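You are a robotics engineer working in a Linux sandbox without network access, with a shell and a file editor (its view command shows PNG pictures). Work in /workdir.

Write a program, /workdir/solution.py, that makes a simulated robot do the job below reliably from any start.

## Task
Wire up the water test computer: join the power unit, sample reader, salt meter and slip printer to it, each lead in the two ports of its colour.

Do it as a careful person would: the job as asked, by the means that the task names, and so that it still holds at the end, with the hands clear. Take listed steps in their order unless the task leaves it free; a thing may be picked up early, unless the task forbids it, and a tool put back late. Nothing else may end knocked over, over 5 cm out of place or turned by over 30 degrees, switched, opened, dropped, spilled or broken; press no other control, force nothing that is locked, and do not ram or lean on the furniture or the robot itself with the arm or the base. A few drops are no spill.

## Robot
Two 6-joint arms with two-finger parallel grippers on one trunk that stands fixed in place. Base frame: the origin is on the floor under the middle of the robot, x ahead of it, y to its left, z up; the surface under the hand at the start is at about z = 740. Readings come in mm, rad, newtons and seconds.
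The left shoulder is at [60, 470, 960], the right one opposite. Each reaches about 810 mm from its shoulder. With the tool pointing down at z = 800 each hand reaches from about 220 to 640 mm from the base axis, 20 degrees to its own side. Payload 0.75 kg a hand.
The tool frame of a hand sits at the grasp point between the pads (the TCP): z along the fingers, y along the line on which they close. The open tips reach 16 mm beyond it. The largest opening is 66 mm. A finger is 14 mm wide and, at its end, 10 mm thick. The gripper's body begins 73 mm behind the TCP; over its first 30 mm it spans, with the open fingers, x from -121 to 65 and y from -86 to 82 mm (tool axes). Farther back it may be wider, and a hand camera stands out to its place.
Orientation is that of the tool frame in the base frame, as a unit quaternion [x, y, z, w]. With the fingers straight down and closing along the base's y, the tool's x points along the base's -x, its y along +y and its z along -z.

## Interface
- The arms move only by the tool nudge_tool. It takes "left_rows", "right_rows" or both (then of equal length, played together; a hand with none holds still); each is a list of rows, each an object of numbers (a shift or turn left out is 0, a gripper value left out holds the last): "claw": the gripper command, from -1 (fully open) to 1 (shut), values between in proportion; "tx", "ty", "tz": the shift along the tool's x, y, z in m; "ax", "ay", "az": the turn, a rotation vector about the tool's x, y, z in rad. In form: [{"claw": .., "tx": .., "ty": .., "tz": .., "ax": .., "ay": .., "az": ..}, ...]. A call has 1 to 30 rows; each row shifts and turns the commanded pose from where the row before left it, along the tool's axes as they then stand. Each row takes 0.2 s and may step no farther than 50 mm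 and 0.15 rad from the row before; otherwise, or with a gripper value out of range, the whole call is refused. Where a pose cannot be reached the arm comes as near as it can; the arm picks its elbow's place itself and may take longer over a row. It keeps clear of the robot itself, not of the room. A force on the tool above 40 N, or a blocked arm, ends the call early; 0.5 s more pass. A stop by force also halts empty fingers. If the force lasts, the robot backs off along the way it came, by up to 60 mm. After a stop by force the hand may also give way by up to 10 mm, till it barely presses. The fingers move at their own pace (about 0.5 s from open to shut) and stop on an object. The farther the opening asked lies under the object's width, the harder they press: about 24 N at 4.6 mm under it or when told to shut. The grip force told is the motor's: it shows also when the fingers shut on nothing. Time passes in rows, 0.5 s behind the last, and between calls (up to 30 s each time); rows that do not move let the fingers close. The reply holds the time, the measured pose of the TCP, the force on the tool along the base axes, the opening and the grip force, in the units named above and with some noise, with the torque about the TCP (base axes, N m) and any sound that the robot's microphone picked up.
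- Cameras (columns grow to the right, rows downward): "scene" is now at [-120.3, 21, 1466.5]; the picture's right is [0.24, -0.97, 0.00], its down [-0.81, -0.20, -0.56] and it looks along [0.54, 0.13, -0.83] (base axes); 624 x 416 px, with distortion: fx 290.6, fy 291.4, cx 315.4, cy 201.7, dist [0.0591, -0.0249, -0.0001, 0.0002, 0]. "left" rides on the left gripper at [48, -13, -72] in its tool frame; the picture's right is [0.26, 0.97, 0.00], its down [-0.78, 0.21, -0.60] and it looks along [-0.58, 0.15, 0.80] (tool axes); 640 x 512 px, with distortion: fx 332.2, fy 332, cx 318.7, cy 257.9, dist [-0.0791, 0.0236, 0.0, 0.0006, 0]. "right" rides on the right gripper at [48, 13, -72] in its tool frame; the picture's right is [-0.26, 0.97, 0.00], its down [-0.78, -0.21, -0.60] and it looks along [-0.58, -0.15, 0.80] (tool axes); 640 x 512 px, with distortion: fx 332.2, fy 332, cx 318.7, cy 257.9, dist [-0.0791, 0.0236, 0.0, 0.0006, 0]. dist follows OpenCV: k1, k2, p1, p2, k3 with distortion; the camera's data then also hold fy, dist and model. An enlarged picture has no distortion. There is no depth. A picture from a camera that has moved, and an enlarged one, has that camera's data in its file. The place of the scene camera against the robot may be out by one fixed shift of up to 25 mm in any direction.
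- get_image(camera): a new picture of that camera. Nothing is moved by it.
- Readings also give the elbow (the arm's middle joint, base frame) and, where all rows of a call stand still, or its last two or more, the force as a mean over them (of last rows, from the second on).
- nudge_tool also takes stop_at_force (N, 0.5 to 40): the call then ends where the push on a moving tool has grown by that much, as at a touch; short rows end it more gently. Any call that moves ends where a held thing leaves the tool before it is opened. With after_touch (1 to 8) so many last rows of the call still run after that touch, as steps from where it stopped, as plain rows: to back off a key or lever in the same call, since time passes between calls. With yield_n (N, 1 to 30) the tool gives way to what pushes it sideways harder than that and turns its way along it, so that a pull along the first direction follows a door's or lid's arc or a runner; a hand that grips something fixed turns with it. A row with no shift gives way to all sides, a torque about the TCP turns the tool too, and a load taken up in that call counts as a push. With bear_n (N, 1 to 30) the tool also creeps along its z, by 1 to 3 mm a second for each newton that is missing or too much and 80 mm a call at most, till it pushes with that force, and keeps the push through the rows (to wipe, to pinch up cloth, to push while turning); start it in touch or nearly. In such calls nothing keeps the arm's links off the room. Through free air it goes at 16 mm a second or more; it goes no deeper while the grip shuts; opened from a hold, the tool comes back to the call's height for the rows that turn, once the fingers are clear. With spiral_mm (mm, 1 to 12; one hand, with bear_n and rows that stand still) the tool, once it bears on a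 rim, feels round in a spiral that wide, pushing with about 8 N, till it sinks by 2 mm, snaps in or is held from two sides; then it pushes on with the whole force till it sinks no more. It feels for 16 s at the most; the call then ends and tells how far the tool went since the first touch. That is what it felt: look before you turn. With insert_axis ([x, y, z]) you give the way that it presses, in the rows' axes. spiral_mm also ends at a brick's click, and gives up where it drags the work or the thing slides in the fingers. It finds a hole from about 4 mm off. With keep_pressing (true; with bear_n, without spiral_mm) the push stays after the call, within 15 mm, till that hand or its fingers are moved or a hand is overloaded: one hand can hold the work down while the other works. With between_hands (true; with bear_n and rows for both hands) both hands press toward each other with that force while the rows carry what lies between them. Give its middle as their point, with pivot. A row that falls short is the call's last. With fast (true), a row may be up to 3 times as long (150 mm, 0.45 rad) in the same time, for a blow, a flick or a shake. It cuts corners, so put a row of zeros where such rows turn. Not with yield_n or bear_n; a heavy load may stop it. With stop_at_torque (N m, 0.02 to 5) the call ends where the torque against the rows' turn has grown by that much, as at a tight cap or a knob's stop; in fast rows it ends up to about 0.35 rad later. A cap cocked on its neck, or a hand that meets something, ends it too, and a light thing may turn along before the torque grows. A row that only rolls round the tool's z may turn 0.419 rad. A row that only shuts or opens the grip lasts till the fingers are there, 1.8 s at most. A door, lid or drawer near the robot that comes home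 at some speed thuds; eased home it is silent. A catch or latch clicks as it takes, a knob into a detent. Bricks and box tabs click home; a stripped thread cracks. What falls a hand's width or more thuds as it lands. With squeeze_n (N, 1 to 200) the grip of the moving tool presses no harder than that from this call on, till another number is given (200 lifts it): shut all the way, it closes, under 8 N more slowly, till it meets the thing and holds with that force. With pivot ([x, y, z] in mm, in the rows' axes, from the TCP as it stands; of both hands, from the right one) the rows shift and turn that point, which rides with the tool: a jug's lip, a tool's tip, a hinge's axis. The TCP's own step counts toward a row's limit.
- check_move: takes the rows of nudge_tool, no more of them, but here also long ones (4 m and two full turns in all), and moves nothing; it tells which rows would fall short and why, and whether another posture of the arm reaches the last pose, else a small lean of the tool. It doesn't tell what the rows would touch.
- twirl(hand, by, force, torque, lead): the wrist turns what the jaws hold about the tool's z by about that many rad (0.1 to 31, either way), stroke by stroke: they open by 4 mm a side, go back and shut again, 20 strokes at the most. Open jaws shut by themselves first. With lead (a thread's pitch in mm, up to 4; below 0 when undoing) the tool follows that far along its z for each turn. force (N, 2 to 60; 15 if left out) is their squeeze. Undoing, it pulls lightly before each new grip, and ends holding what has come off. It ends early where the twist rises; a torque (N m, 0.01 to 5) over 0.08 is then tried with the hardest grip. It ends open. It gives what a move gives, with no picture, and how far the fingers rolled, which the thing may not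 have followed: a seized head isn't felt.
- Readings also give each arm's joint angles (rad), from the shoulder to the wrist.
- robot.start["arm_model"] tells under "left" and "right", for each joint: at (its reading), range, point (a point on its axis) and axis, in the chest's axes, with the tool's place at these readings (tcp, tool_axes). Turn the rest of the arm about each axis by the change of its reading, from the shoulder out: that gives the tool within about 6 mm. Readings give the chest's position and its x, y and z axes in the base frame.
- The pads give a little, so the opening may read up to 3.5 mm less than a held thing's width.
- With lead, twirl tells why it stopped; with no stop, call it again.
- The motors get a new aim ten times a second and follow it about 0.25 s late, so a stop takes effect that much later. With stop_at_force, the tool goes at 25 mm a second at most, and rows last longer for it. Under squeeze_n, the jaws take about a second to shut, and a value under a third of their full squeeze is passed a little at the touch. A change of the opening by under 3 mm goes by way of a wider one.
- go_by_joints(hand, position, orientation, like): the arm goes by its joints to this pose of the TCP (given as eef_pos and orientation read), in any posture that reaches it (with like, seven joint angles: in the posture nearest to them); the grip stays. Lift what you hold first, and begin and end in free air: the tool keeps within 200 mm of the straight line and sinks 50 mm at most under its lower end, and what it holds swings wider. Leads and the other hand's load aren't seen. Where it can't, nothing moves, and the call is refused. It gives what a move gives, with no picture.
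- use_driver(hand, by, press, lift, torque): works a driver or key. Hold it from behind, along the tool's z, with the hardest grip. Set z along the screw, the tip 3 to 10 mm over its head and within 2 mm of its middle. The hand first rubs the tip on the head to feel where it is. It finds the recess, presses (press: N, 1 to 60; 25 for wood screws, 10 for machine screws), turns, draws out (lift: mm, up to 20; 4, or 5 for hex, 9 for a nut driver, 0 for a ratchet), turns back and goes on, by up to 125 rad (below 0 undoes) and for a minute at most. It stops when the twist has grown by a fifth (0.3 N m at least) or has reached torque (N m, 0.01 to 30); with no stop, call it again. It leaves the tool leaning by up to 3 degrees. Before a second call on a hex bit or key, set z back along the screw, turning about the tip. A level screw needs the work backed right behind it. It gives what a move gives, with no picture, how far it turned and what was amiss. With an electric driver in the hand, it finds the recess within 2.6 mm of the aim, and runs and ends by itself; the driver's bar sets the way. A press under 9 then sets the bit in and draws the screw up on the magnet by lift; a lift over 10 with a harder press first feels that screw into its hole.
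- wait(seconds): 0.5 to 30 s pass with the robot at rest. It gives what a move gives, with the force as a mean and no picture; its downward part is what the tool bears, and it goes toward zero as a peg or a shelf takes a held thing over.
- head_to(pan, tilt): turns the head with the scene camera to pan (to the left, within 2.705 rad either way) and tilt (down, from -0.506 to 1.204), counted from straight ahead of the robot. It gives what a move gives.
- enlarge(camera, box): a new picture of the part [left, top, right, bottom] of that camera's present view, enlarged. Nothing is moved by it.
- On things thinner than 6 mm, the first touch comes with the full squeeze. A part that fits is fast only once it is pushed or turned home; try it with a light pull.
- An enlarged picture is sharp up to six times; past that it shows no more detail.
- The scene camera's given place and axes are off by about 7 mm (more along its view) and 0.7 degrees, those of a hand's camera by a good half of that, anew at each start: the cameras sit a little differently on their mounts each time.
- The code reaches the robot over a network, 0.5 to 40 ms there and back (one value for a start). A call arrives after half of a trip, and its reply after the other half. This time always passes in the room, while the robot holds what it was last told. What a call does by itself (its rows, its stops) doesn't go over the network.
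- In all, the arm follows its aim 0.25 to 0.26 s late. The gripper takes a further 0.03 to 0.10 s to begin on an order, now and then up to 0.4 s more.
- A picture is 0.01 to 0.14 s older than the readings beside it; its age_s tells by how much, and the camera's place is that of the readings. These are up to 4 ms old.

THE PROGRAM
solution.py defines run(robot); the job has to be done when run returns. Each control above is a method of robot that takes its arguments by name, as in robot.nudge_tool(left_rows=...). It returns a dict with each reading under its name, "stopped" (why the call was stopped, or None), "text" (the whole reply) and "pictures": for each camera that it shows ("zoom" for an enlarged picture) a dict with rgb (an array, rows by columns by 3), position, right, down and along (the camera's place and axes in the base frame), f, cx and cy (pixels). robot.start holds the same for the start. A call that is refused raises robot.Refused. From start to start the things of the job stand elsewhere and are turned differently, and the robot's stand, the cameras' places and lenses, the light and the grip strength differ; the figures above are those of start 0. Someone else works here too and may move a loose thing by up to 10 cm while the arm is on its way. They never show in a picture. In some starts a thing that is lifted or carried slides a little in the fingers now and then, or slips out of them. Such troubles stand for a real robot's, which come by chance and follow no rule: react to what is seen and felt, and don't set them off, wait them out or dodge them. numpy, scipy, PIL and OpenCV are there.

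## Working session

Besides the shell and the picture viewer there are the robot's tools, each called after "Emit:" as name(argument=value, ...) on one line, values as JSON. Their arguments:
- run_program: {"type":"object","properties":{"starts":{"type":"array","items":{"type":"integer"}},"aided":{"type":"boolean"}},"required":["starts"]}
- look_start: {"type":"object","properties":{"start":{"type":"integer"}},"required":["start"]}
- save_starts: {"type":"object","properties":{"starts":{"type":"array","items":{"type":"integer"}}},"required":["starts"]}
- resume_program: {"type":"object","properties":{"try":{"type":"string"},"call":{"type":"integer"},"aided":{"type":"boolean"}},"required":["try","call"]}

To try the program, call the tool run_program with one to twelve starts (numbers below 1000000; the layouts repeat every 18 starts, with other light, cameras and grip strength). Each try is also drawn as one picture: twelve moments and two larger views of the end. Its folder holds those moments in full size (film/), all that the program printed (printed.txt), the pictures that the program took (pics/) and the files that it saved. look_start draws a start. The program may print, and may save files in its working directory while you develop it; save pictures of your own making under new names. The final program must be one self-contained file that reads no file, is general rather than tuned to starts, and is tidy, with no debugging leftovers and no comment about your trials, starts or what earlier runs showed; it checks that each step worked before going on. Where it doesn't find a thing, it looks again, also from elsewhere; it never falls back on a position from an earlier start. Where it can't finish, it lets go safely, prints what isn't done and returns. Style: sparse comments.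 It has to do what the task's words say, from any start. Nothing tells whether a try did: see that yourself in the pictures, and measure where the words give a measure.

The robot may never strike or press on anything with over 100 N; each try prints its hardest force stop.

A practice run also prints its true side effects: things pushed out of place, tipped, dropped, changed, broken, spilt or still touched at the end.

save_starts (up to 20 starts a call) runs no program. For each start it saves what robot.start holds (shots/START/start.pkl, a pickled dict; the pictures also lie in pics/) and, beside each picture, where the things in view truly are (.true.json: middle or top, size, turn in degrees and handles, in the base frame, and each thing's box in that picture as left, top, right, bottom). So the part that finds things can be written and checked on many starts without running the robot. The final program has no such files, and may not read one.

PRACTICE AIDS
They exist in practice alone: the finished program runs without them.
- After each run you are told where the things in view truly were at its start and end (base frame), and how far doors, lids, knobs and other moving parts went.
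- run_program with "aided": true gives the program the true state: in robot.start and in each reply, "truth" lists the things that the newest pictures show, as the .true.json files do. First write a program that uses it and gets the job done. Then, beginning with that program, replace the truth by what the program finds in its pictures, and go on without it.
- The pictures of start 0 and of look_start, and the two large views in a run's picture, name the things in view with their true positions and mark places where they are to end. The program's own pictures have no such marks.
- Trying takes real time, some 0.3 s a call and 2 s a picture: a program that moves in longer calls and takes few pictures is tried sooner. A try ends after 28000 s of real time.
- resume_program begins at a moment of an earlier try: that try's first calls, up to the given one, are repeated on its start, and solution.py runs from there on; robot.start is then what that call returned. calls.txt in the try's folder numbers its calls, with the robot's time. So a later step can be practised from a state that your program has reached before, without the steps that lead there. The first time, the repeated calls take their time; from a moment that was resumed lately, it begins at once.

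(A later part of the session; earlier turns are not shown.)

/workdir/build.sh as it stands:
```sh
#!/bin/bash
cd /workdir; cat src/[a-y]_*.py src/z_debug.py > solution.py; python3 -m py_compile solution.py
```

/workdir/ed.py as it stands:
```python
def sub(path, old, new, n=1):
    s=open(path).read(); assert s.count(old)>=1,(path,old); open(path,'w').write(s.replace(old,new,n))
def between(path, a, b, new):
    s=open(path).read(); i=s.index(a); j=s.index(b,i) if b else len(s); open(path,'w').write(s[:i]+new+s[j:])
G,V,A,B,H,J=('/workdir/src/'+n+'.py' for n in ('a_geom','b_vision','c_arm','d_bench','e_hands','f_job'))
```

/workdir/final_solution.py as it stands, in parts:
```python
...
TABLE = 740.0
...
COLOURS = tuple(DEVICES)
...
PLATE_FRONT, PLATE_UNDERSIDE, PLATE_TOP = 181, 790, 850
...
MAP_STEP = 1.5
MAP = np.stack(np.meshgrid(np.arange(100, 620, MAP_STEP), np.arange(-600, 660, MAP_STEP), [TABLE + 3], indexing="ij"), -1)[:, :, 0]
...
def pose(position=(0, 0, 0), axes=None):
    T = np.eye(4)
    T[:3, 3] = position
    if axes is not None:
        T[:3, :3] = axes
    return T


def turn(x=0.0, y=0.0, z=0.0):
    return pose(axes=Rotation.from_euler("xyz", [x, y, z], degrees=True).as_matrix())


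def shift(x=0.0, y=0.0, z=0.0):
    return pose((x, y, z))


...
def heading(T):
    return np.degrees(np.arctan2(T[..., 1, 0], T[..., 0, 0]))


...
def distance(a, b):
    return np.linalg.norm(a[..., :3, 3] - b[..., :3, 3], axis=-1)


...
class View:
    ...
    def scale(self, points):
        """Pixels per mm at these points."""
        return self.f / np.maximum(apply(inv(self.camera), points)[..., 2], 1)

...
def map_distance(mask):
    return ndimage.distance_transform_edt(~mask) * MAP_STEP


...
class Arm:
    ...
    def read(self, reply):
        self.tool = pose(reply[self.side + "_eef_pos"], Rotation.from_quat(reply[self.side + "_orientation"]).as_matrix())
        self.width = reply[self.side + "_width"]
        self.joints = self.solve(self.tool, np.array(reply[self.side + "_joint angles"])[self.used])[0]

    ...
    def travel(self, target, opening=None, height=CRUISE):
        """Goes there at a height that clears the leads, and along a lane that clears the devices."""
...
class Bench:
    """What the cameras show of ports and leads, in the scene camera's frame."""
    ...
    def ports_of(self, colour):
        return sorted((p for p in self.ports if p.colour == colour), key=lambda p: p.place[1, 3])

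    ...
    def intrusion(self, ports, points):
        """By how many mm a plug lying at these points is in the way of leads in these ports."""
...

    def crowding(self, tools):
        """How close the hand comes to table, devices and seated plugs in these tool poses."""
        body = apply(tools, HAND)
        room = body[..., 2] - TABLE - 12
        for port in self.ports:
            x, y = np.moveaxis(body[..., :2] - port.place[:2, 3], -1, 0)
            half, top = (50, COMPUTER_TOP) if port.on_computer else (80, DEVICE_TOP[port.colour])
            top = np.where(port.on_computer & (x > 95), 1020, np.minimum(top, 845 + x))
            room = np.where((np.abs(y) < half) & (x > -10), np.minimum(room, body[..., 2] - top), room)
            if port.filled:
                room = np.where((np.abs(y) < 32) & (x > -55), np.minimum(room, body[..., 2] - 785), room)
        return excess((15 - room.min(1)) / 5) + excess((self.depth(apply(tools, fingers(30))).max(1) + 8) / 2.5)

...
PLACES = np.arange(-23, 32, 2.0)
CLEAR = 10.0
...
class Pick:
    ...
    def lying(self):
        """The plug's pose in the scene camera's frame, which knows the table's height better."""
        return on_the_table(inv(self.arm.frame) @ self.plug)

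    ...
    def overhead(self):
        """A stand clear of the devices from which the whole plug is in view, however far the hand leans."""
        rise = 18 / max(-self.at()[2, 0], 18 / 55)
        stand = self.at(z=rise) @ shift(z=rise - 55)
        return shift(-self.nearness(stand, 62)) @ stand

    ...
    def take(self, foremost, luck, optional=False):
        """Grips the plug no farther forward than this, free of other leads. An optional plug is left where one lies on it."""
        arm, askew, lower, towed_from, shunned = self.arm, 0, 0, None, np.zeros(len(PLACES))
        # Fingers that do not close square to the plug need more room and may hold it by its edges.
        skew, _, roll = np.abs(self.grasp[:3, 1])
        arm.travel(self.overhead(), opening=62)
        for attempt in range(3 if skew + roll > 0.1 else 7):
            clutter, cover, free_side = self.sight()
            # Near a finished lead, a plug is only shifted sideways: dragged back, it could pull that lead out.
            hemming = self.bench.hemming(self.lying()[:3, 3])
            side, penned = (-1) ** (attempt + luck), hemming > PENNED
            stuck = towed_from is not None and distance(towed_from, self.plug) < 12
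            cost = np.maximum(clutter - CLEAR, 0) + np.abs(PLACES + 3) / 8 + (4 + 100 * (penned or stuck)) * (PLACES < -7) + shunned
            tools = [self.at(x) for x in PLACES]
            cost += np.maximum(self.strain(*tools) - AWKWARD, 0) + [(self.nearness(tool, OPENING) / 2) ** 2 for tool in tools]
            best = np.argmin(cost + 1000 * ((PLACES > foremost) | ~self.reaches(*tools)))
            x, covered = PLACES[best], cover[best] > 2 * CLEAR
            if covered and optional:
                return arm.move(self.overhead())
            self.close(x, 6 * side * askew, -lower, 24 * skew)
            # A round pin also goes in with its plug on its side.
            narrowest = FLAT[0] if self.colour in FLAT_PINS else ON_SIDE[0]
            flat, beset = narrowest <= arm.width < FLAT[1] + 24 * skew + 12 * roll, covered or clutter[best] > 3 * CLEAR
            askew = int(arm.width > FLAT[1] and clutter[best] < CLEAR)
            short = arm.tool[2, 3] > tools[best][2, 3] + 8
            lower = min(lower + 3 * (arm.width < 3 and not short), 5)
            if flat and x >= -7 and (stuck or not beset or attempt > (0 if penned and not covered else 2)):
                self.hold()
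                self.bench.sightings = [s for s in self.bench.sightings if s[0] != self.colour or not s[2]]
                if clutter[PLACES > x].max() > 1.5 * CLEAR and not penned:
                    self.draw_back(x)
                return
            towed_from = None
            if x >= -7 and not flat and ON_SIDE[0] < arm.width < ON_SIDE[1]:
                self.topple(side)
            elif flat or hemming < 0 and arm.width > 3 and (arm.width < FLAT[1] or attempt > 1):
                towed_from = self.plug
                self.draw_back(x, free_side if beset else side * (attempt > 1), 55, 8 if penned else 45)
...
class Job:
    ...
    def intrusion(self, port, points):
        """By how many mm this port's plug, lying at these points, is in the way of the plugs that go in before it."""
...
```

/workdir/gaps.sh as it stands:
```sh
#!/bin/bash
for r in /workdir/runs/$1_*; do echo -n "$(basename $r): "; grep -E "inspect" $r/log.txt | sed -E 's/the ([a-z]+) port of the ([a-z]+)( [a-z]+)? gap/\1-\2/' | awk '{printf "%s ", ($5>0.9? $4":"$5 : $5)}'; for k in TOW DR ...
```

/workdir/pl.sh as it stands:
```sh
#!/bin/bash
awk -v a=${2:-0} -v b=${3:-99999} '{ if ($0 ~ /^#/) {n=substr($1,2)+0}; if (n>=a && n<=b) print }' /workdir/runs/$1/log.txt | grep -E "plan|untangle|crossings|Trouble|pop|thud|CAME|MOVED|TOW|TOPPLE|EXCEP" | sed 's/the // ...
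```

Emit:
run_program(starts=[271,277,278,289,295,296])

```text
start 271: the program ran to its end; ended at 678 s after 526 calls; force stops 0; side effects: none; picture: runs/050_start271/film.png
truly, at the start (base frame, mm): blue lead middle [264.0, 435.0, 743.0]; blue plug middle [396.0, 491.0, 747.0], turned -100.0 degrees; blue plug middle [370.0, 339.0, 747.0], turned -100.0 degrees; black lead middle [285.0, 63.0, 744.0]; black plug middle [391.0, 155.0, 747.0], turned -82.0 degrees; black plug middle [418.0, 4.0, 747.0], turned -82.0 degrees; yellow lead middle [256.0, 14.0, 743.0]; yellow plug middle [397.0, 51.0, 747.0], turned -107.0 degrees; yellow plug middle [349.0, -96.0, 747.0], turned -108.0 degrees; red lead middle [287.0, -207.0, 743.0]; red plug middle [415.0, -139.0, 747.0], turned -94.0 degrees; red plug middle [403.0, -293.0, 747.0], turned -94.0 degrees; salt meter middle [551.0, -127.0, 780.0], turned -94.0 degrees; test computer middle [546.0, 98.0, 877.0], turned -91.0 degrees; slip printer middle [533.0, -280.0, 805.0], turned -96.0 degrees; sample reader middle [549.0, 330.0, 791.0], turned -91.0 degrees
truly, at the end (base frame, mm): blue lead middle [352.0, 205.0, 756.0]; blue plug middle [458.0, 331.0, 780.0], turned -91.0 degrees; blue plug middle [455.0, 69.0, 780.0], turned -92.0 degrees; black lead middle [351.0, 331.0, 758.0]; black plug middle [447.0, 471.0, 780.0], turned -92.0 degrees; black plug middle [459.0, 193.0, 780.0], turned -92.0 degrees; yellow lead middle [346.0, -126.0, 758.0]; yellow plug middle [456.0, 7.0, 780.0], turned -91.0 degrees; yellow plug middle [445.0, -272.0, 781.0], turned -96.0 degrees; red lead middle [354.0, 3.0, 758.0]; red plug middle [459.0, 131.0, 780.0], turned -92.0 degrees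; red plug middle [466.0, -127.0, 780.0], turned -92.0 degrees; power unit middle [537.0, 468.0, 783.0], turned -91.0 degrees; sample reader middle [549.0, 330.0, 791.0], turned -91.0 degrees; slip printer middle [533.0, -281.0, 805.0], turned -96.0 degrees; reagent tablet box middle [300.0, 790.0, 748.0], turned 7.0 degrees
Trouble: the right arm fell short.
All four leads are plugged in.

start 277: the program ran to its end; ended at 744 s after 576 calls; force stops 0; side effects: none; picture: runs/050_start277/film.png
truly, at the start (base frame, mm): blue lead middle [254.0, 195.0, 743.0]; blue plug middle [367.0, 282.0, 747.0], turned -85.0 degrees; blue plug middle [380.0, 129.0, 747.0], turned -85.0 degrees; black lead middle [173.0, 86.0, 744.0]; black plug middle [294.0, 154.0, 748.0], turned -96.0 degrees; black plug middle [291.0, -2.0, 747.0], turned -97.0 degrees; yellow lead middle [220.0, 39.0, 743.0]; yellow plug middle [364.0, 28.0, 747.0], turned -126.0 degrees; yellow plug middle [272.0, -95.0, 747.0], turned -127.0 degrees; red lead middle [118.0, -272.0, 739.0]; red plug middle [249.0, -212.0, 747.0], turned -97.0 degrees; red plug middle [230.0, -364.0, 747.0], turned -97.0 degrees; salt meter middle [490.0, -231.0, 780.0], turned -95.0 degrees; test computer middle [505.0, 0.0, 877.0], turned -90.0 degrees; slip printer middle [496.0, -382.0, 805.0], turned -93.0 degrees; sample reader middle [492.0, 248.0, 791.0], turned -87.0 degrees
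truly, at the end (base frame, mm): blue lead middle [305.0, 103.0, 757.0]; blue plug middle [401.0, 242.0, 780.0], turned -86.0 degrees; blue plug middle [414.0, -31.0, 780.0], turned -91.0 degrees; black lead middle [314.0, 237.0, 760.0]; black plug middle [404.0, 396.0, 780.0], turned -88.0 degrees; black plug middle [415.0, 93.0, 780.0], turned -89.0 degrees; yellow lead middle [309.0, -231.0, 759.0]; yellow plug middle [416.0, -94.0, 780.0], turned -88.0 degrees; yellow plug middle [409.0, -376.0, 781.0], turned -93.0 degrees; red lead middle [210.0, -227.0, 749.0]; red plug middle [144.0, -81.0, 748.0], turned -24.0 degrees; red plug middle [402.0, -223.0, 780.0], turned -94.0 degrees; slip printer middle [498.0, -381.0, 805.0], turned -93.0 degrees; power unit middle [494.0, 397.0, 783.0], turned -89.0 degrees; reagent tablet box middle [250.0, 690.0, 748.0], turned 7.0 degrees; sample reader middle [492.0, 248.0, 791.0], turned -87.0 degrees
Not done: no plug is surely home in the red port of the computer.

start 278: the program ran to its end; ended at 566 s after 431 calls; force stops 0; side effects: none; picture: runs/050_start278/film.png
truly, at the start (base frame, mm): blue lead middle [206.0, 247.0, 743.0]; blue plug middle [334.0, 309.0, 747.0], turned -97.0 degrees; blue plug middle [316.0, 156.0, 747.0], turned -97.0 degrees; black lead middle [285.0, 191.0, 743.0]; black plug middle [428.0, 194.0, 747.0], turned -121.0 degrees; black plug middle [348.0, 62.0, 747.0], turned -121.0 degrees; yellow lead middle [244.0, -139.0, 743.0]; yellow plug middle [341.0, -31.0, 747.0], turned -74.0 degrees; yellow plug middle [382.0, -180.0, 747.0], turned -74.0 degrees; red lead middle [171.0, -227.0, 741.0]; red plug middle [289.0, -142.0, 748.0], turned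 -87.0 degrees; red plug middle [297.0, -296.0, 747.0], turned -87.0 degrees; salt meter middle [529.0, -227.0, 780.0], turned -88.0 degrees; test computer middle [548.0, -1.0, 877.0], turned -88.0 degrees; slip printer middle [549.0, -381.0, 805.0], turned -84.0 degrees; sample reader middle [555.0, 238.0, 791.0], turned -90.0 degrees
truly, at the end (base frame, mm): blue lead middle [359.0, 101.0, 756.0]; blue plug middle [465.0, 237.0, 779.0], turned -90.0 degrees; blue plug middle [459.0, -35.0, 780.0], turned -88.0 degrees; black lead middle [356.0, 222.0, 757.0]; black plug middle [457.0, 381.0, 780.0], turned -68.0 degrees; black plug middle [454.0, 89.0, 780.0], turned -88.0 degrees; yellow lead middle [362.0, -245.0, 759.0]; yellow plug middle [464.0, -98.0, 780.0], turned -87.0 degrees; yellow plug middle [463.0, -387.0, 780.0], turned -85.0 degrees; red lead middle [342.0, -102.0, 756.0]; red plug middle [459.0, 27.0, 780.0], turned -88.0 degrees; red plug middle [441.0, -230.0, 780.0], turned -88.0 degrees; reagent tablet box middle [300.0, 690.0, 748.0], turned 7.0 degrees; power unit middle [541.0, 415.0, 783.0], turned -69.0 degrees; slip printer middle [551.0, -379.0, 805.0], turned -85.0 degrees; salt meter middle [529.0, -227.0, 780.0], turned -88.0 degrees
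truly, parts that move: white mailer right inner wall turns from 90 (shut) to 0 (open) degrees: 0 at the start, 0 to 0 on the way, 0 at the end
Trouble: the black plug lies otherwise than it seemed.
All four leads are plugged in.

start 289: the program ran to its end; ended at 616 s after 483 calls; force stops 0; side effects: none; picture: runs/050_start289/film.png
truly, at the start (base frame, mm): blue lead middle [264.0, 435.0, 743.0]; blue plug middle [396.0, 491.0, 747.0], turned -100.0 degrees; blue plug middle [370.0, 339.0, 747.0], turned -100.0 degrees; black lead middle [285.0, 62.0, 744.0]; black plug middle [391.0, 155.0, 747.0], turned -82.0 degrees; black plug middle [418.0, 4.0, 747.0], turned -82.0 degrees; yellow lead middle [256.0, 14.0, 743.0]; yellow plug middle [397.0, 51.0, 747.0], turned -107.0 degrees; yellow plug middle [349.0, -96.0, 747.0], turned -108.0 degrees; red lead middle [287.0, -207.0, 743.0]; red plug middle [415.0, -139.0, 747.0], turned -94.0 degrees; red plug middle [403.0, -293.0, 747.0], turned -94.0 degrees; test computer middle [546.0, 98.0, 877.0], turned -92.0 degrees; salt meter middle [550.0, -128.0, 780.0], turned -94.0 degrees; slip printer middle [533.0, -280.0, 805.0], turned -96.0 degrees
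truly, at the end (base frame, mm): blue lead middle [351.0, 204.0, 757.0]; blue plug middle [458.0, 331.0, 780.0], turned -90.0 degrees; blue plug middle [455.0, 69.0, 780.0], turned -93.0 degrees; black lead middle [350.0, 330.0, 758.0]; black plug middle [447.0, 469.0, 781.0], turned -91.0 degrees; black plug middle [459.0, 193.0, 780.0], turned -92.0 degrees; yellow lead middle [346.0, -125.0, 758.0]; yellow plug middle [455.0, 7.0, 780.0], turned -91.0 degrees; yellow plug middle [445.0, -270.0, 780.0], turned -96.0 degrees; red lead middle [351.0, 5.0, 758.0]; red plug middle [459.0, 131.0, 780.0], turned -91.0 degrees; red plug middle [463.0, -121.0, 780.0], turned -94.0 degrees; power unit middle [538.0, 467.0, 783.0], turned -91.0 degrees; sample reader middle [549.0, 330.0, 791.0], turned -91.0 degrees; slip printer middle [533.0, -280.0, 805.0], turned -96.0 degrees; reagent tablet box middle [300.0, 790.0, 748.0], turned 7.0 degrees
All four leads are plugged in.

start 295: the program ran to its end; ended at 655 s after 499 calls; force stops 0; side effects: none; picture: runs/050_start295/film.png
truly, at the start (base frame, mm): blue lead middle [254.0, 195.0, 743.0]; blue plug middle [367.0, 282.0, 747.0], turned -85.0 degrees; blue plug middle [380.0, 129.0, 747.0], turned -85.0 degrees; black lead middle [173.0, 86.0, 744.0]; black plug middle [294.0, 154.0, 748.0], turned -96.0 degrees; black plug middle [291.0, -2.0, 747.0], turned -97.0 degrees; yellow lead middle [220.0, 39.0, 743.0]; yellow plug middle [364.0, 28.0, 747.0], turned -126.0 degrees; yellow plug middle [272.0, -95.0, 747.0], turned -127.0 degrees; red lead middle [118.0, -272.0, 739.0]; red plug middle [249.0, -212.0, 747.0], turned -97.0 degrees; red plug middle [230.0, -364.0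, 747.0], turned -97.0 degrees; salt meter middle [490.0, -231.0, 780.0], turned -95.0 degrees; test computer middle [505.0, 0.0, 877.0], turned -90.0 degrees; sample reader middle [492.0, 248.0, 791.0], turned -87.0 degrees; slip printer middle [496.0, -382.0, 805.0], turned -93.0 degrees
truly, at the end (base frame, mm): blue lead middle [305.0, 104.0, 756.0]; blue plug middle [401.0, 242.0, 780.0], turned -87.0 degrees; blue plug middle [414.0, -31.0, 780.0], turned -91.0 degrees; black lead middle [315.0, 244.0, 758.0]; black plug middle [404.0, 398.0, 780.0], turned -90.0 degrees; black plug middle [414.0, 93.0, 779.0], turned -89.0 degrees; yellow lead middle [309.0, -232.0, 758.0]; yellow plug middle [417.0, -93.0, 780.0], turned -89.0 degrees; yellow plug middle [408.0, -378.0, 780.0], turned -93.0 degrees; red lead middle [303.0, -96.0, 757.0]; red plug middle [417.0, 31.0, 780.0], turned -90.0 degrees; red plug middle [406.0, -225.0, 780.0], turned -94.0 degrees; slip printer middle [496.0, -382.0, 805.0], turned -93.0 degrees; power unit middle [494.0, 398.0, 783.0], turned -90.0 degrees; reagent tablet box middle [250.0, 690.0, 748.0], turned 7.0 degrees; sample reader middle [492.0, 248.0, 791.0], turned -87.0 degrees
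Trouble: the plug slipped out of the fingers.
Trouble: the red plug lies otherwise than it seemed.
All four leads are plugged in.

start 296: the program ran to its end; ended at 590 s after 454 calls; force stops 0; side effects: none; picture: runs/050_start296/film.png
truly, at the start (base frame, mm): blue lead middle [206.0, 247.0, 743.0]; blue plug middle [334.0, 309.0, 747.0], turned -97.0 degrees; blue plug middle [316.0, 156.0, 747.0], turned -97.0 degrees; black lead middle [285.0, 191.0, 743.0]; black plug middle [428.0, 194.0, 747.0], turned -121.0 degrees; black plug middle [348.0, 62.0, 747.0], turned -121.0 degrees; yellow lead middle [244.0, -139.0, 743.0]; yellow plug middle [341.0, -31.0, 747.0], turned -74.0 degrees; yellow plug middle [382.0, -180.0, 747.0], turned -74.0 degrees; red lead middle [171.0, -227.0, 741.0]; red plug middle [289.0, -142.0, 748.0], turned -87.0 degrees; red plug middle [297.0, -296.0, 747.0], turned -87.0 degrees; test computer middle [548.0, -1.0, 877.0], turned -88.0 degrees; sample reader middle [555.0, 238.0, 791.0], turned -90.0 degrees; salt meter middle [529.0, -227.0, 780.0], turned -88.0 degrees; power unit middle [541.0, 415.0, 783.0], turned -69.0 degrees
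truly, at the end (base frame, mm): blue lead middle [360.0, 102.0, 756.0]; blue plug middle [464.0, 238.0, 779.0], turned -90.0 degrees; blue plug middle [459.0, -36.0, 780.0], turned -88.0 degrees; black lead middle [356.0, 220.0, 757.0]; black plug middle [458.0, 380.0, 780.0], turned -68.0 degrees; black plug middle [454.0, 88.0, 780.0], turned -88.0 degrees; yellow lead middle [362.0, -246.0, 759.0]; yellow plug middle [463.0, -98.0, 780.0], turned -86.0 degrees; yellow plug middle [462.0, -386.0, 780.0], turned -84.0 degrees; red lead middle [342.0, -101.0, 757.0]; red plug middle [459.0, 27.0, 780.0], turned -88.0 degrees; red plug middle [443.0, -227.0, 780.0], turned -89.0 degrees; reagent tablet box middle [300.0, 690.0, 748.0], turned 7.0 degrees; power unit middle [542.0, 414.0, 783.0], turned -68.0 degrees; slip printer middle [550.0, -379.0, 805.0], turned -85.0 degrees; salt meter middle [531.0, -226.0, 780.0], turned -89.0 degrees
truly, parts that move: white mailer right inner wall turns from 90 (shut) to 0 (open) degrees: 0 at the start, 0 to 0 on the way, 0 at the end
Trouble: the blue plug sits badly in the fingers.
Trouble: the black plug lies otherwise than it seemed.
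All four leads are plugged in.
```

```bash
cd /workdir; ./gaps.sh 050; ./pl.sh 050_start277 | tail -45; tail -25 runs/050_start277/log.txt | cut -c1-200
```

```text
050_start271: yellow-computer:1.04 yellow-computer:1.00 0.51 0.70 0.30 0.30 0.60 0.20 red-salt:1.40 red-salt:1.20 red-salt:1.00 0.10 | TOW 1 | DRAW 4 
050_start277: 0.50 black-computer:1.70 black-computer:1.90 0.50 0.20 0.30 0.60 0.60 yellow-slip:1.10 0.30 yellow-slip:1.10 | TOW 2 | DRAW 7 
050_start278: 0.50 blue-sample:1.80 blue-sample:2.00 0.90 0.30 0.80 0.50 0.50 0.70 yellow-slip:1.50 yellow-slip:1.10 0.50 
050_start289: 0.40 0.40 0.30 0.30 0.83 0.70 0.50 0.40 | TOW 1 | DRAW 5 | BACK OUT 1 
050_start295: 0.70 0.30 black-computer:1.70 black-computer:1.90 0.90 0.20 0.30 0.40 0.40 0.60 | TOW 1 | DRAW 4 
050_start296: 0.50 blue-sample:2.49 blue-sample:2.60 blue-sample:1.00 0.10 0.40 0.50 0.70 0.50 0.50 
#53 p3 plan red computer <248 -204 y-6> right t-15 [0.0 1.0 0.0] c13.66 spot <232 -132 y0> wish
#79 p7 plan red salt meter <229 -358 y-6> right t-15 [0.0 1.0 0.0] c17.71 spot <268 -204 y0> 
#100 p10 plan red salt meter <266 -193 y18> right t0 [0.0 1.0 0.0] c17.66 spot <304 -168 y0> 
#121 p13 plan red salt meter <301 -163 y26> right t14 [0.0 1.0 0.0] c2.07 
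#160 p22 plan blue computer <383 136 y3> left t20 [0.0 1.0 0.0] c23.55 spot <364 102 y0> wish
#178 p24 plan blue computer <366 94 y-3> left t20 [0.0 1.0 0.0] c29.50 spot <304 102 y-18> wish
#179 p24 plan blue sample reader <371 292 y3> left t20 [0.0 1.0 0.0] c0.02 
#215 p33 crossings ()
#219 p34 crossings ()
#219 p34 untangle () 70.96
#220 p34 plan blue computer <365 95 y-9> left t20 [0.0 1.0 0.0] c23.19 spot <364 102 y0> wish
#221 p34 plan black computer <292 5 y-9> left t20 [0.0 1.0 0.0] c0.10 
#259 p43 plan blue computer <365 95 y-9> left t20 [0.0 1.0 0.0] c25.49 spot <352 102 y-18> wish
#260 p43 plan black power unit <303 167 y-15> left t14 [0.0 1.0 0.0] c0.34 
#293 p51 plan yellow computer <365 36 y-39> left t14 [0.0 1.0 0.0] c6.96 spot <364 -24 y-18> 
#311 p53 plan yellow computer <361 -26 y-42> right t20 [0.0 1.0 0.0] c0.02 
#349 p61 plan yellow slip printer <271 -90 y-15> right t0 [0.0 1.0 0.0] c10.02 spot <304 -96 y0> 
#377 p67 plan yellow slip printer <299 -91 y9> right t14 [0.0 1.0 0.0] c0.73 
#384 p69 TOW
#437 p82 plan blue computer <364 96 y-9> left t38 [0.0 1.0 0.0] c4.40 
#444 p84 TOW
#527 p105 inspect the blue port of the computer gap 0.50 0.99 49 0.63 [1.1 2.7 0.9 0.0 -0.2 1.1] [0.1 -0.0 -0.0 0.0 -0.0] 50
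#529 p106 inspect the black port of the computer gap 1.70 0.99 51 0.41 [0.1 2.6 1.9 0.0 -0.4 0.5] [-2.0 -0.0 0.0 0.0 0.0] 50
#532 p107 inspect the black port of the computer gap 1.90 0.99 50 0.46 [-0.7 -2.2 0.2 0.0 -0.3 -0.2] [-1.8 -0.0 0.0 -0.0 0.0] 18
#534 p107 miss [1.6 -1.1 1.2]
#535 p107 grip -3 0 17.10
#536 p107 seat [9.2 -1.3 -0.1] [-21.0 17.4 2.9] False
#537 p107 seat [9.3 -1.4 -0.1] [-22.5 15.3 2.1] False
#538 p107 seat [9.3 -1.3 -0.1] [-21.1 13.1 0.5] False
#539 p107 seat [9.4 -1.2 -0.2] [-22.6 12.4 1.2] False
#544 p108 inspect the black port of the computer gap 0.50 0.97 47 0.60 [0.9 2.2 -0.2 0.0 -0.4 0.1] [-0.9 -0.0 0.0 -0.0 -0.0] 50
#546 p109 inspect the blue port of the sample reader gap 0.20 0.99 49 0.67 [0.5 2.8 1.8 0.0 -0.5 0.8] [-0.2 -0.1 0.0 0.0 0.0] 50
#548 p110 inspect the black port of the power unit gap 0.30 1.00 46 0.58 [-0.1 1.5 1.3 0.0 -0.4 2.0] [-1.1 0.0 0.0 -0.0 0.0] 50
#552 p111 inspect the yellow port of the computer gap 0.60 0.99 39 0.58 [3.4 -1.7 0.3 -0.0 -0.4 -2.1] [-0.6 -0.0 -0.0 0.0 0.0] 50
#554 p112 inspect the red port of the salt meter gap 0.60 0.99 46 0.70 [3.0 -1.5 0.6 -0.0 -0.5 -1.4] [-0.1 -0.1 -0.0 0.0 0.0] 50
#556 p113 inspect the yellow port of the slip printer gap 1.10 0.96 39 0.65 [3.0 -2.5 0.1 -0.0 -0.5 -1.2] [-0.0 -0.0 -0.0 0.0 0.0] 50
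#559 p114 inspect the yellow port of the slip printer gap 0.30 0.99 41 0.36 [-1.6 2.0 -0.4 0.0 -0.3 0.2] [-0.1 -0.0 0.0 0.0 0.0] 18
#561 p114 miss [0.1 1.9 -0.1]
#562 p114 grip -3 0 17.00
#563 p114 seat [12.1 1.0 0.1] [-17.6 -2.9 3.1] False
#564 p114 seat [12.2 1.0 0.1] [-22.0 -5.3 3.5] False
#565 p114 seat [12.3 1.2 0.2] [-22.1 -3.0 3.2] False
#566 p114 seat [13.4 1.8 0.2] [-20.0 -3.0 0.0] False
#567 p114 seat [13.7 1.9 0.3] [-19.9 -3.5 -0.2] False
#572 p115 inspect the yellow port of the slip printer gap 1.10 0.99 39 0.42 [2.8 -0.9 0.3 -0.0 -0.4 -0.5] [-0.1 -0.0 0.0 0.0 -0.0] 50
Not done: no plug is surely home in the red port of the computer.
```

View /workdir/runs/050_start277/film.png

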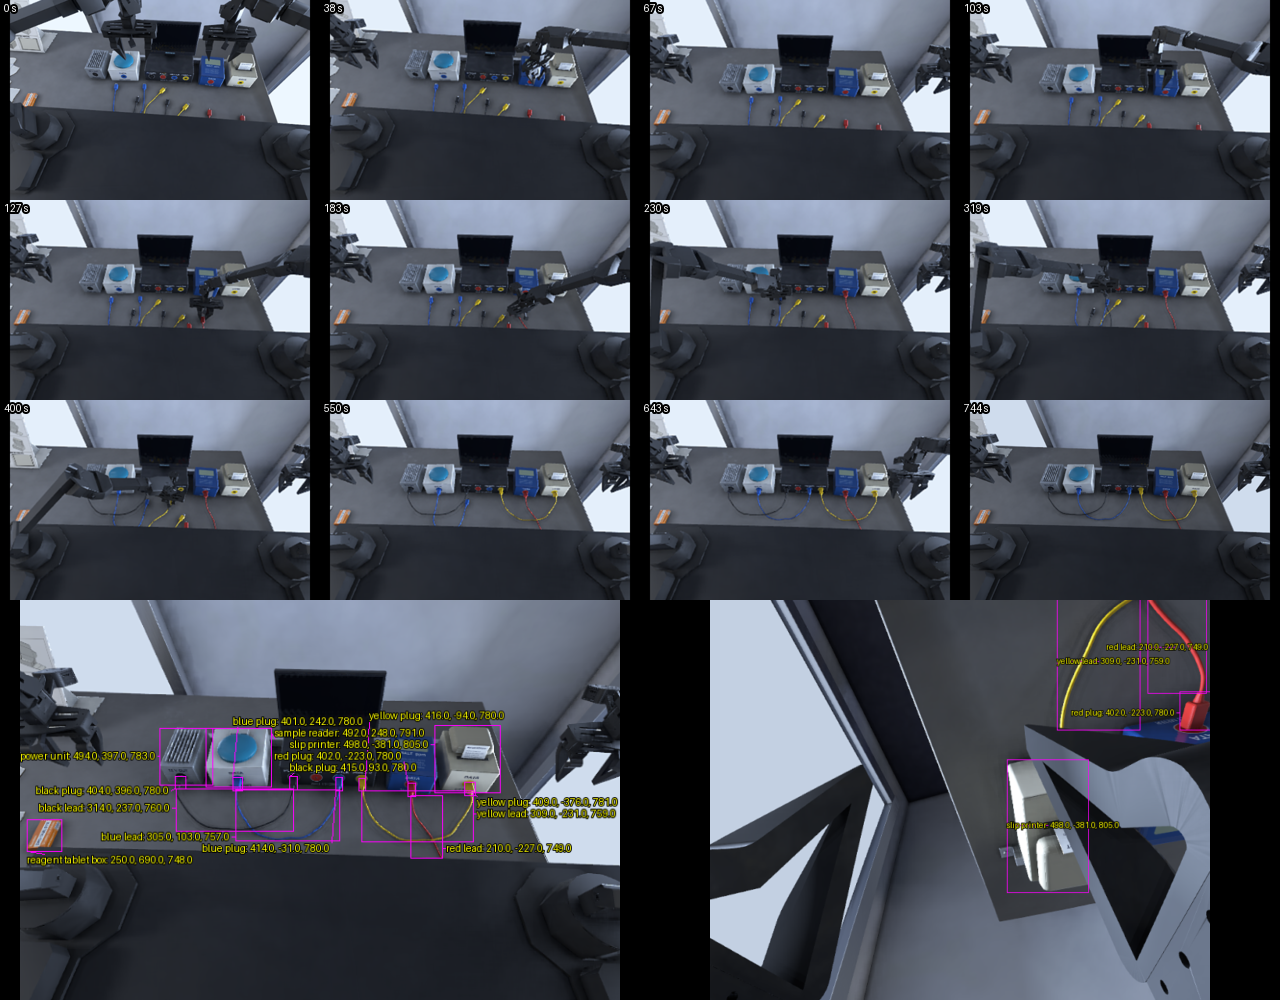

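```bash
cd /workdir; grep -n "loose red" runs/050_start277/log.txt | cut -c1-130; awk -F'[# ]' '$2>=349 && $2<=435' runs/050_start277/log.txt | cut -c1-170 | grep -v "held\|near\|enter\|seat\|miss"; cat sq.py
```

```text
14:#52 p3 loose red ((0.88, <248 -204 747 y-6>), (0.75, <229 -358 747 y-6>))
27:#77 p7 loose red ((0.75, <229 -121 747 y9>), (0.75, <229 -358 747 y-6>))
39:#99 p10 loose red ((0.96, <266 -193 747 y18>), (0.75, <228 -121 747 y3>))
50:#120 p13 loose red ((0.96, <301 -163 747 y26>), (0.75, <226 -119 747 y-3>))
83:#159 p22 loose red ((0.75, <233 -107 747 y3>))
93:#177 p24 loose red ((0.75, <233 -107 747 y3>))
124:#211 p32 loose red ((0.75, <233 -107 747 y3>))
164:#258 p43 loose red ((0.75, <233 -107 747 y3>))
194:#292 p51 loose red ((0.75, <233 -107 747 y3>))
203:#310 p53 loose red ((0.75, <233 -107 747 y3>))
235:#348 p61 loose red ((0.75, <233 -107 747 y3>))
244:#376 p67 loose red ((0.83, <204 -114 747 y23>), (0.42, <195 -68 747 y26>), (0.41, <217 -289 747 y-6>))
283:#436 p82 loose red ((0.43, <265 -278 747 y24>), (0.41, <225 -294 747 y-3>))
323:#499 p96 loose red ((0.43, <262 -280 747 y21>), (0.42, <224 -293 747 y-3>))
324:#512 p100 loose red ((0.43, <262 -281 747 y21>), (0.42, <215 -295 747 y-9>))
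325:#525 p104 loose red ((0.43, <262 -281 747 y21>))
#349 p61 plan the yellow port of the slip printer <271 -90 747 y-15> right tilt 0.00 [0.0 1.0 0.0] cost 10.02 spot <304 -96 747 y0> 
#351 p62 plug yellow 0.87 0.93 [7.1 -5.2 -5.4 1.4 -0.7 3.2]
#353 p63 plug2 [0.0 0.0 0.0 1.4 -0.9 0.0] 0.96 cover 0 -5921 clutter (86, 61, 45, 32, 22, 16, 16, 16, 16, 14, 10, 5, 2, 0)
#356 p63 grip -3.00 0 16.70
#356 p63 DRAW BACK
#366 p63 loose blue ((0.93, <363 96 747 y-9>))
#376 p67 loose red ((0.83, <204 -114 747 y23>), (0.42, <195 -68 747 y26>), (0.41, <217 -289 747 y-6>))
#376 p67 loose yellow ((0.94, <299 -91 747 y9>))
#377 p67 plan the yellow port of the slip printer <299 -91 747 y9> right tilt 14.00 [0.0 1.0 0.0] cost 0.73 spot None 
#379 p68 plug yellow 0.86 0.91 [2.7 -4.4 -2.1 0.8 2.8 1.8]
#381 p69 plug2 [0.0 0.0 0.0 1.5 2.5 -0.0] 0.95 cover 0 1888 clutter (10, 14, 17, 19, 19, 17, 21, 24, 27, 30, 28, 23, 11, 0)
#384 p69 grip -23.00 0 16.70
#384 p69 TOW
#389 p70 plug yellow 0.96 0.96 [0.4 -2.0 -0.9 -0.1 2.3 1.5]
#391 p71 plug2 [0.0 0.0 0.0 1.4 2.8 -0.0] 0.96 cover 0 1084 clutter (11, 14, 17, 19, 19, 17, 18, 18, 18, 19, 19, 14, 8, 0)
#394 p71 grip -5.00 0 17.20
#394 p71 DRAW BACK
#400 p74 port [4.9 3.3 1.2 0.3 -1.5 1.5] 0.99 99
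#400 p74 front edge 5.41
#418 p78 !! ['heard: snap']
#426 p78 loose blue ((0.93, <364 96 747 y-9>))
# sq.py run [from to]: top-down strips of the surveys before each plan
from ba import *
run=sys.argv[1]; a,b=(int(x) for x in sys.argv[2:4]) if len(sys.argv)>2 else (0,9999)
ims=[];last=None
def strip2(call):
    ns=sorted(int(f.split('/s')[-1][:-4]) for f in glob.glob(f'runs/{run}/dbg/s*.pkl')); ns=[n for n in ns if n<call][-3:]
    vs=[View(pickle.load(open(f'runs/{run}/dbg/s{n:03d}.pkl','rb'))) for n in ns]
    P=np.stack(np.meshgrid(np.arange(X+50,X-290,-2.),np.arange(Y+490,Y-470,-2.),[748],indexing='ij'),-1)[:,:,0]
    out=np.zeros(P.shape[:2]+(3,),np.float32)
    for v in vs:
        im=cv2.remap(v.rgb,v.project(P).astype(np.float32),None,cv2.INTER_LINEAR); m=cv2.erode((im.min(2)>0).astype(np.uint8),np.ones((3,3)))>0; out[m]=im[m]
    return ns[0],(255*(np.clip(out[...,::-1],0,255)/255)**0.65).astype(np.uint8).copy()
L=open(f'runs/{run}/log.txt').read().split('\n')
p=np.array(re.findall(r'<(\S+) (\S+) \S+ y',[l for l in L if ' ports (' in l][0]),float); X=np.median(p[:,0]); Y=np.median(p[:,1])
px=lambda x,y:(int((Y+490-y)/2),int((X+50-x)/2))
for l in L:
    if ' plan ' not in l: continue
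    c=int(l.split()[0][1:])
    if not a<=c<=b: continue
    n,im=strip2(c)
    if n==last: ims.pop()
    last=n; q=np.array(re.findall(r'<(\S+) (\S+) \S+ y',l),float); w=l.split()
    cv2.circle(im,px(*q[0]),12,(0,255,0),1)
    if len(q)>1: cv2.arrowedLine(im,px(*q[0]),px(*q[1]),(0,255,0),1,tipLength=.1)
    cv2.putText(im,f'{c} {w[4]} {w[8][:5]}',(3,165),0,.5,(0,255,255),1); ims.append(im)
mont('v/m.png',ims[:18],3,1)
```

```bash
cd /workdir; python3 sq.py 050_start277 280 440
```

```text
(no output)
```

View /workdir/v/m.png

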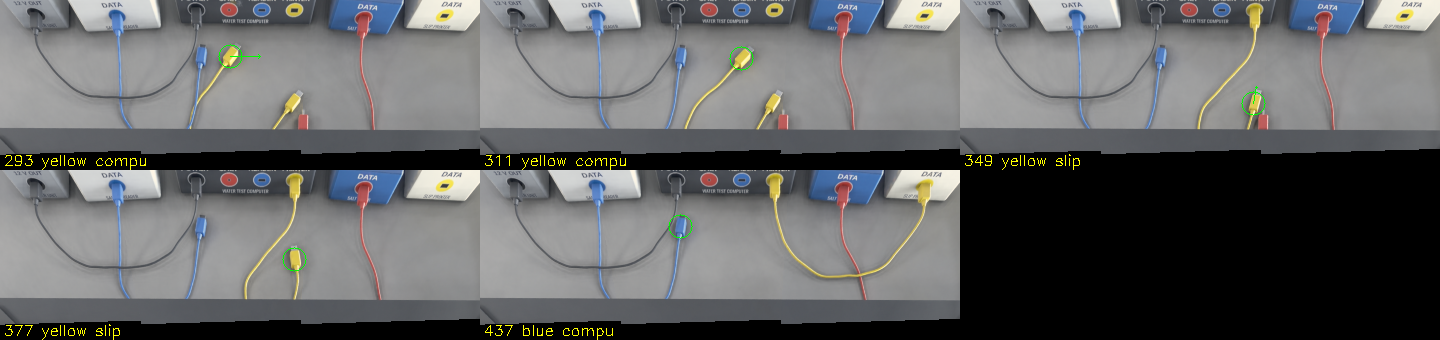

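```bash
cd /workdir; cat > p1.py <<'E'
from ed import *
sub(H,'''        arm.travel(self.overhead(), opening=62)
        for attempt in range(3 if''','''        # Drawn back, the plug could push another one under the plate, so that takes stronger signs of a lead on it.
        backed = self.bench.lies_at_edge_behind(self.lying())
        arm.travel(self.overhead(), opening=62)
        for attempt in range(3 if''')
sub(H,'''            cost = np.maximum(clutter - CLEAR, 0) + np.abs(PLACES + 3) / 8 + (4 + 100 * (penned or stuck)) * (PLACES < -7) + shunned
''','''            cost = np.maximum(clutter - CLEAR, 0) + np.abs(PLACES + 3) / 8 + shunned
            cost += (4 + 20 * backed + 100 * (penned or stuck)) * (PLACES < -7)
''')
sub(H,'if clutter[PLACES > x].max() > 1.5 * CLEAR and not penned:','if clutter[PLACES > x].max() > (4 if backed else 1.5) * CLEAR and not penned:')
sub(B,'''    def crowding(self, tools):''','''    def lies_at_edge_behind(self, plug):
        others = [T for plugs in self.loose.values() for T in plugs if distance(T, plug) > 20]
        return any(T[0, 3] < min(PLATE_FRONT + 80, plug[0, 3]) and distance(T, plug @ shift(-60)) < 90 for T in others)

    def crowding(self, tools):''')
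E
python3 p1.py; ./build.sh; python3 final.py; cp -r src old/src_v16; cp final_solution.py solution.py; python3 -m py_compile solution.py; grep -n "#" solution.py | cut -c1-170; grep -n "open(\|import " solution.py; awk 'length>130' solution.py; tail -14 solution.py
```

```text
once: ['__str__']
consts: []
attrs: set()
1898 lines; longest 144
14:# The plate that the arms stand on.
17:# Plug frame: origin in the middle of the body, x toward the pin, z up.
24:# Port frame: origin in the middle of the hole's mouth, x into the device, z up.
29:# Finger corners as (x, outward from the pad, z) in the tool frame: at the tip, and 40 mm behind it.
35:# Points round a lying plug that the fingers may pass, by (x, y, z) in its frame.
38:# Points at a lead's height all over the table.
150:        # Where the plate's dark edge may show.
152:        # Half the size of the plug that is looked for.
204:            # Glare washes yellow out to white.
227:        # Blue things tinge the table round them.
454:        # Under another lead, the picture is taken to go on as it is beside it.
525:    # The front may merge with the disc behind it; where the rear fits, nothing has slid far.
672:# Of each joint, in N mm per rad.
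691:        # From the scene camera's frame to the frame of this arm's readings.
694:        # The held plug's pose in the tool frame; where it lay, and its colour.
818:            # The true command is never told; what the joints did shows where it must be.
902:# How far before the devices a plug still lies safely on the table.
911:        # Spots where its plug was laid down to be gripped anew.
913:        # How many ports were filled when its plug was last left under a lead.
928:        # What the hand cameras saw from close by: (colour, pose, whether a plug lay there).
953:            # A lead that is in at both ends hangs as half an ellipse.
1136:        # Other leads that the plug, or its lead behind it, would be swept over.
1150:# Openings read on a plug that lies flat, and on one that lies on its side.
1153:# Places along a plug at which to grip it, and the square mm of leads there that count as none.
1260:            # A finger that lands on the plug stays 10 mm too high, one that meets the table less.
1315:        # Fingers that do not close square to the plug need more room and may hold it by its edges.
1317:        # Drawn back, the plug could push another one under the plate, so that takes stronger signs of a lead on it.
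1322:            # Near a finished lead, a plug is only shifted sideways: dragged back, it could pull that lead out.
1335:            # A round pin also goes in with its plug on its side.
1372:    # Deeper than this, the tip is in the hole and not on the face.
1380:        # The joints' friction turns a push outward, so it is aimed inward by this share.
1434:        # Seen from behind, a plug hides its port.
1525:            # A pin that stalled this early was still on the face, which is farther off than it looked.
1600:# A plug that intrudes by more mm than this is moved out of the way.
1633:            # On the wrong side of its other end, a lead would loop over itself.
1656:        # A plug stays as it is laid only if it points away from its lead.
1800:            # The black lead is seen more surely where it lies on top.
2:import itertools
4:import cv2
5:import numpy as np
6:from scipy import ndimage
7:from scipy.spatial.transform import Rotation
MAP = np.stack(np.meshgrid(np.arange(100, 620, MAP_STEP), np.arange(-600, 660, MAP_STEP), [TABLE + 3], indexing="ij"), -1)[:, :, 0]
        best = max([best] + fits, key=lambda fit: fit.support * min(fit.count, 50) - 18 * abs(to_vector(inv(guess) @ fit.pose)[4]))
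    other = np.any([long_parts((masks[c] > 0.6) & (view.hidden == 0), view.scale(plug[:3, 3])) for c in COLOURS if c != colour], 0)
    clear = (map_distance(np.any([grey < 1, *masks.values()], 0)) > 4) & (grey < 0.75 * ndimage.maximum_filter(grey, 9)) & allowed(MAP)
        ends = [self.plug @ shift(-back * share, 32 * veer * share) @ turn(z=-0.55 * back * veer * share) for share in (1, 0.7, 0.4)]
        arm.move(*[pose(side * y * self.plug[:3, 1] + [0, 0, z]) @ start for y, z in ((11, 4), (18, 8), (32, 10))], pace=3, rest=1)
                self.place = pose(rim.pose[:3, 3]) @ turn(z=heading(rim.pose) - heading(self.place)) @ pose(axes=self.place[:3, :3])
        near, far = sorted(self.bench.ports_of(colour), key=lambda p: (not p.filled, sum(distance(p.place, T) ** 2 for T in plugs)))
        pairs = sorted((self.assign(c) for c in COLOURS if bench.ports_of(c)), key=lambda pair: max(abs(p.place[1, 3] - middle) for p in pair))
            in_way = lambda T: self.intrusion(other, T[:3, 3]) if other.colour == port.colour else self.bench.intrusion(own, T[:3, 3])
    def report(self):
        missing = [str(p) for p in self.bench.ports if not p.filled or p in self.doubtful]
        missing += [f"the {c} ports (not found)" for c in COLOURS if not self.bench.ports_of(c)]
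        print("Not done: no plug is surely home in " + ", ".join(missing) + "." if missing else "All four leads are plugged in.")


def run(robot):
    job = Job(robot)
    try:
        job.work()
    except job.faults as trouble:
        print(f"Trouble: {trouble}.")
    job.clear_hands()
    job.report()
```

```bash
cd /workdir; cp final_solution.py /tmp/before.py; cat > p1.py <<'E'
from ed import *
sub(G,'''np.arange(-600, 660, MAP_STEP), [TABLE + 3], indexing="ij"), -1)[:, :, 0]''','''np.arange(-600, 660, MAP_STEP), [TABLE + 3],
                           indexing="ij"), -1)[:, :, 0]''')
sub(V,'''best = max([best] + fits, key=lambda''','''best = max([best] + fits,
                   key=lambda''')
sub(V,'''view.scale(plug[:3, 3])) for c in COLOURS if c != colour], 0)''','''view.scale(plug[:3, 3]))
                    for c in COLOURS if c != colour], 0)''')
sub(V,'''    clear = (map_distance(np.any([grey < 1, *masks.values()], 0)) > 4) & (grey < 0.75 * ndimage.maximum_filter(grey, 9)) & allowed(MAP)''',
'''    clear = ((map_distance(np.any([grey < 1, *masks.values()], 0)) > 4)
             & (grey < 0.75 * ndimage.maximum_filter(grey, 9)) & allowed(MAP))''')
sub(H,'''veer * share) for share in (1, 0.7, 0.4)]''','''veer * share)
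                for share in (1, 0.7, 0.4)]''')
sub(H,'''((11, 4), (18, 8), (32, 10))], pace=3, rest=1)''','''((11, 4), (18, 8), (32, 10))],
                 pace=3, rest=1)''')
sub(H,'''self.place = pose(rim.pose[:3, 3]) @ turn(z=heading(rim.pose) - heading(self.place)) @ pose(axes=self.place[:3, :3])''',
'''self.place = (pose(rim.pose[:3, 3]) @ turn(z=heading(rim.pose) - heading(self.place))
                              @ pose(axes=self.place[:3, :3]))''')
sub(J,'''near, far = sorted(self.bench.ports_of(colour), key=''','''near, far = sorted(self.bench.ports_of(colour),
                           key=''')
sub(J,'''if bench.ports_of(c)), key=lambda pair: max''','''if bench.ports_of(c)),
                       key=lambda pair: max''')
sub(J,'''in_way = lambda T: self.intrusion(other, T[:3, 3]) if other.colour == port.colour else self.bench.intrusion(own, T[:3, 3])''',
'''in_way = lambda T: (self.intrusion(other, T[:3, 3]) if other.colour == port.colour
                                else self.bench.intrusion(own, T[:3, 3]))''')
E
python3 p1.py; python3 final.py; python3 -c "
import ast;print(ast.dump(ast.parse(open('/tmp/before.py').read()))==ast.dump(ast.parse(open('final_solution.py').read())))"; cp final_solution.py solution.py; cp solution.py old/final_v16.py; cp -r src/* old/src_v16/; python3 -c "
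exec(open('solution.py').read())
b=Bench(None,[]); b.loose={'red':[pose((233,-107,747))],'yellow':[pose((271,-90,747))]}
print(b.lies_at_edge_behind(pose((271,-90,747))), b.lies_at_edge_behind(pose((233,-107,747))), b.lies_at_edge_behind(pose((400,100,747))))"
```

```text
once: ['__str__']
consts: []
attrs: set()
1908 lines; longest 131
True
True False False
```

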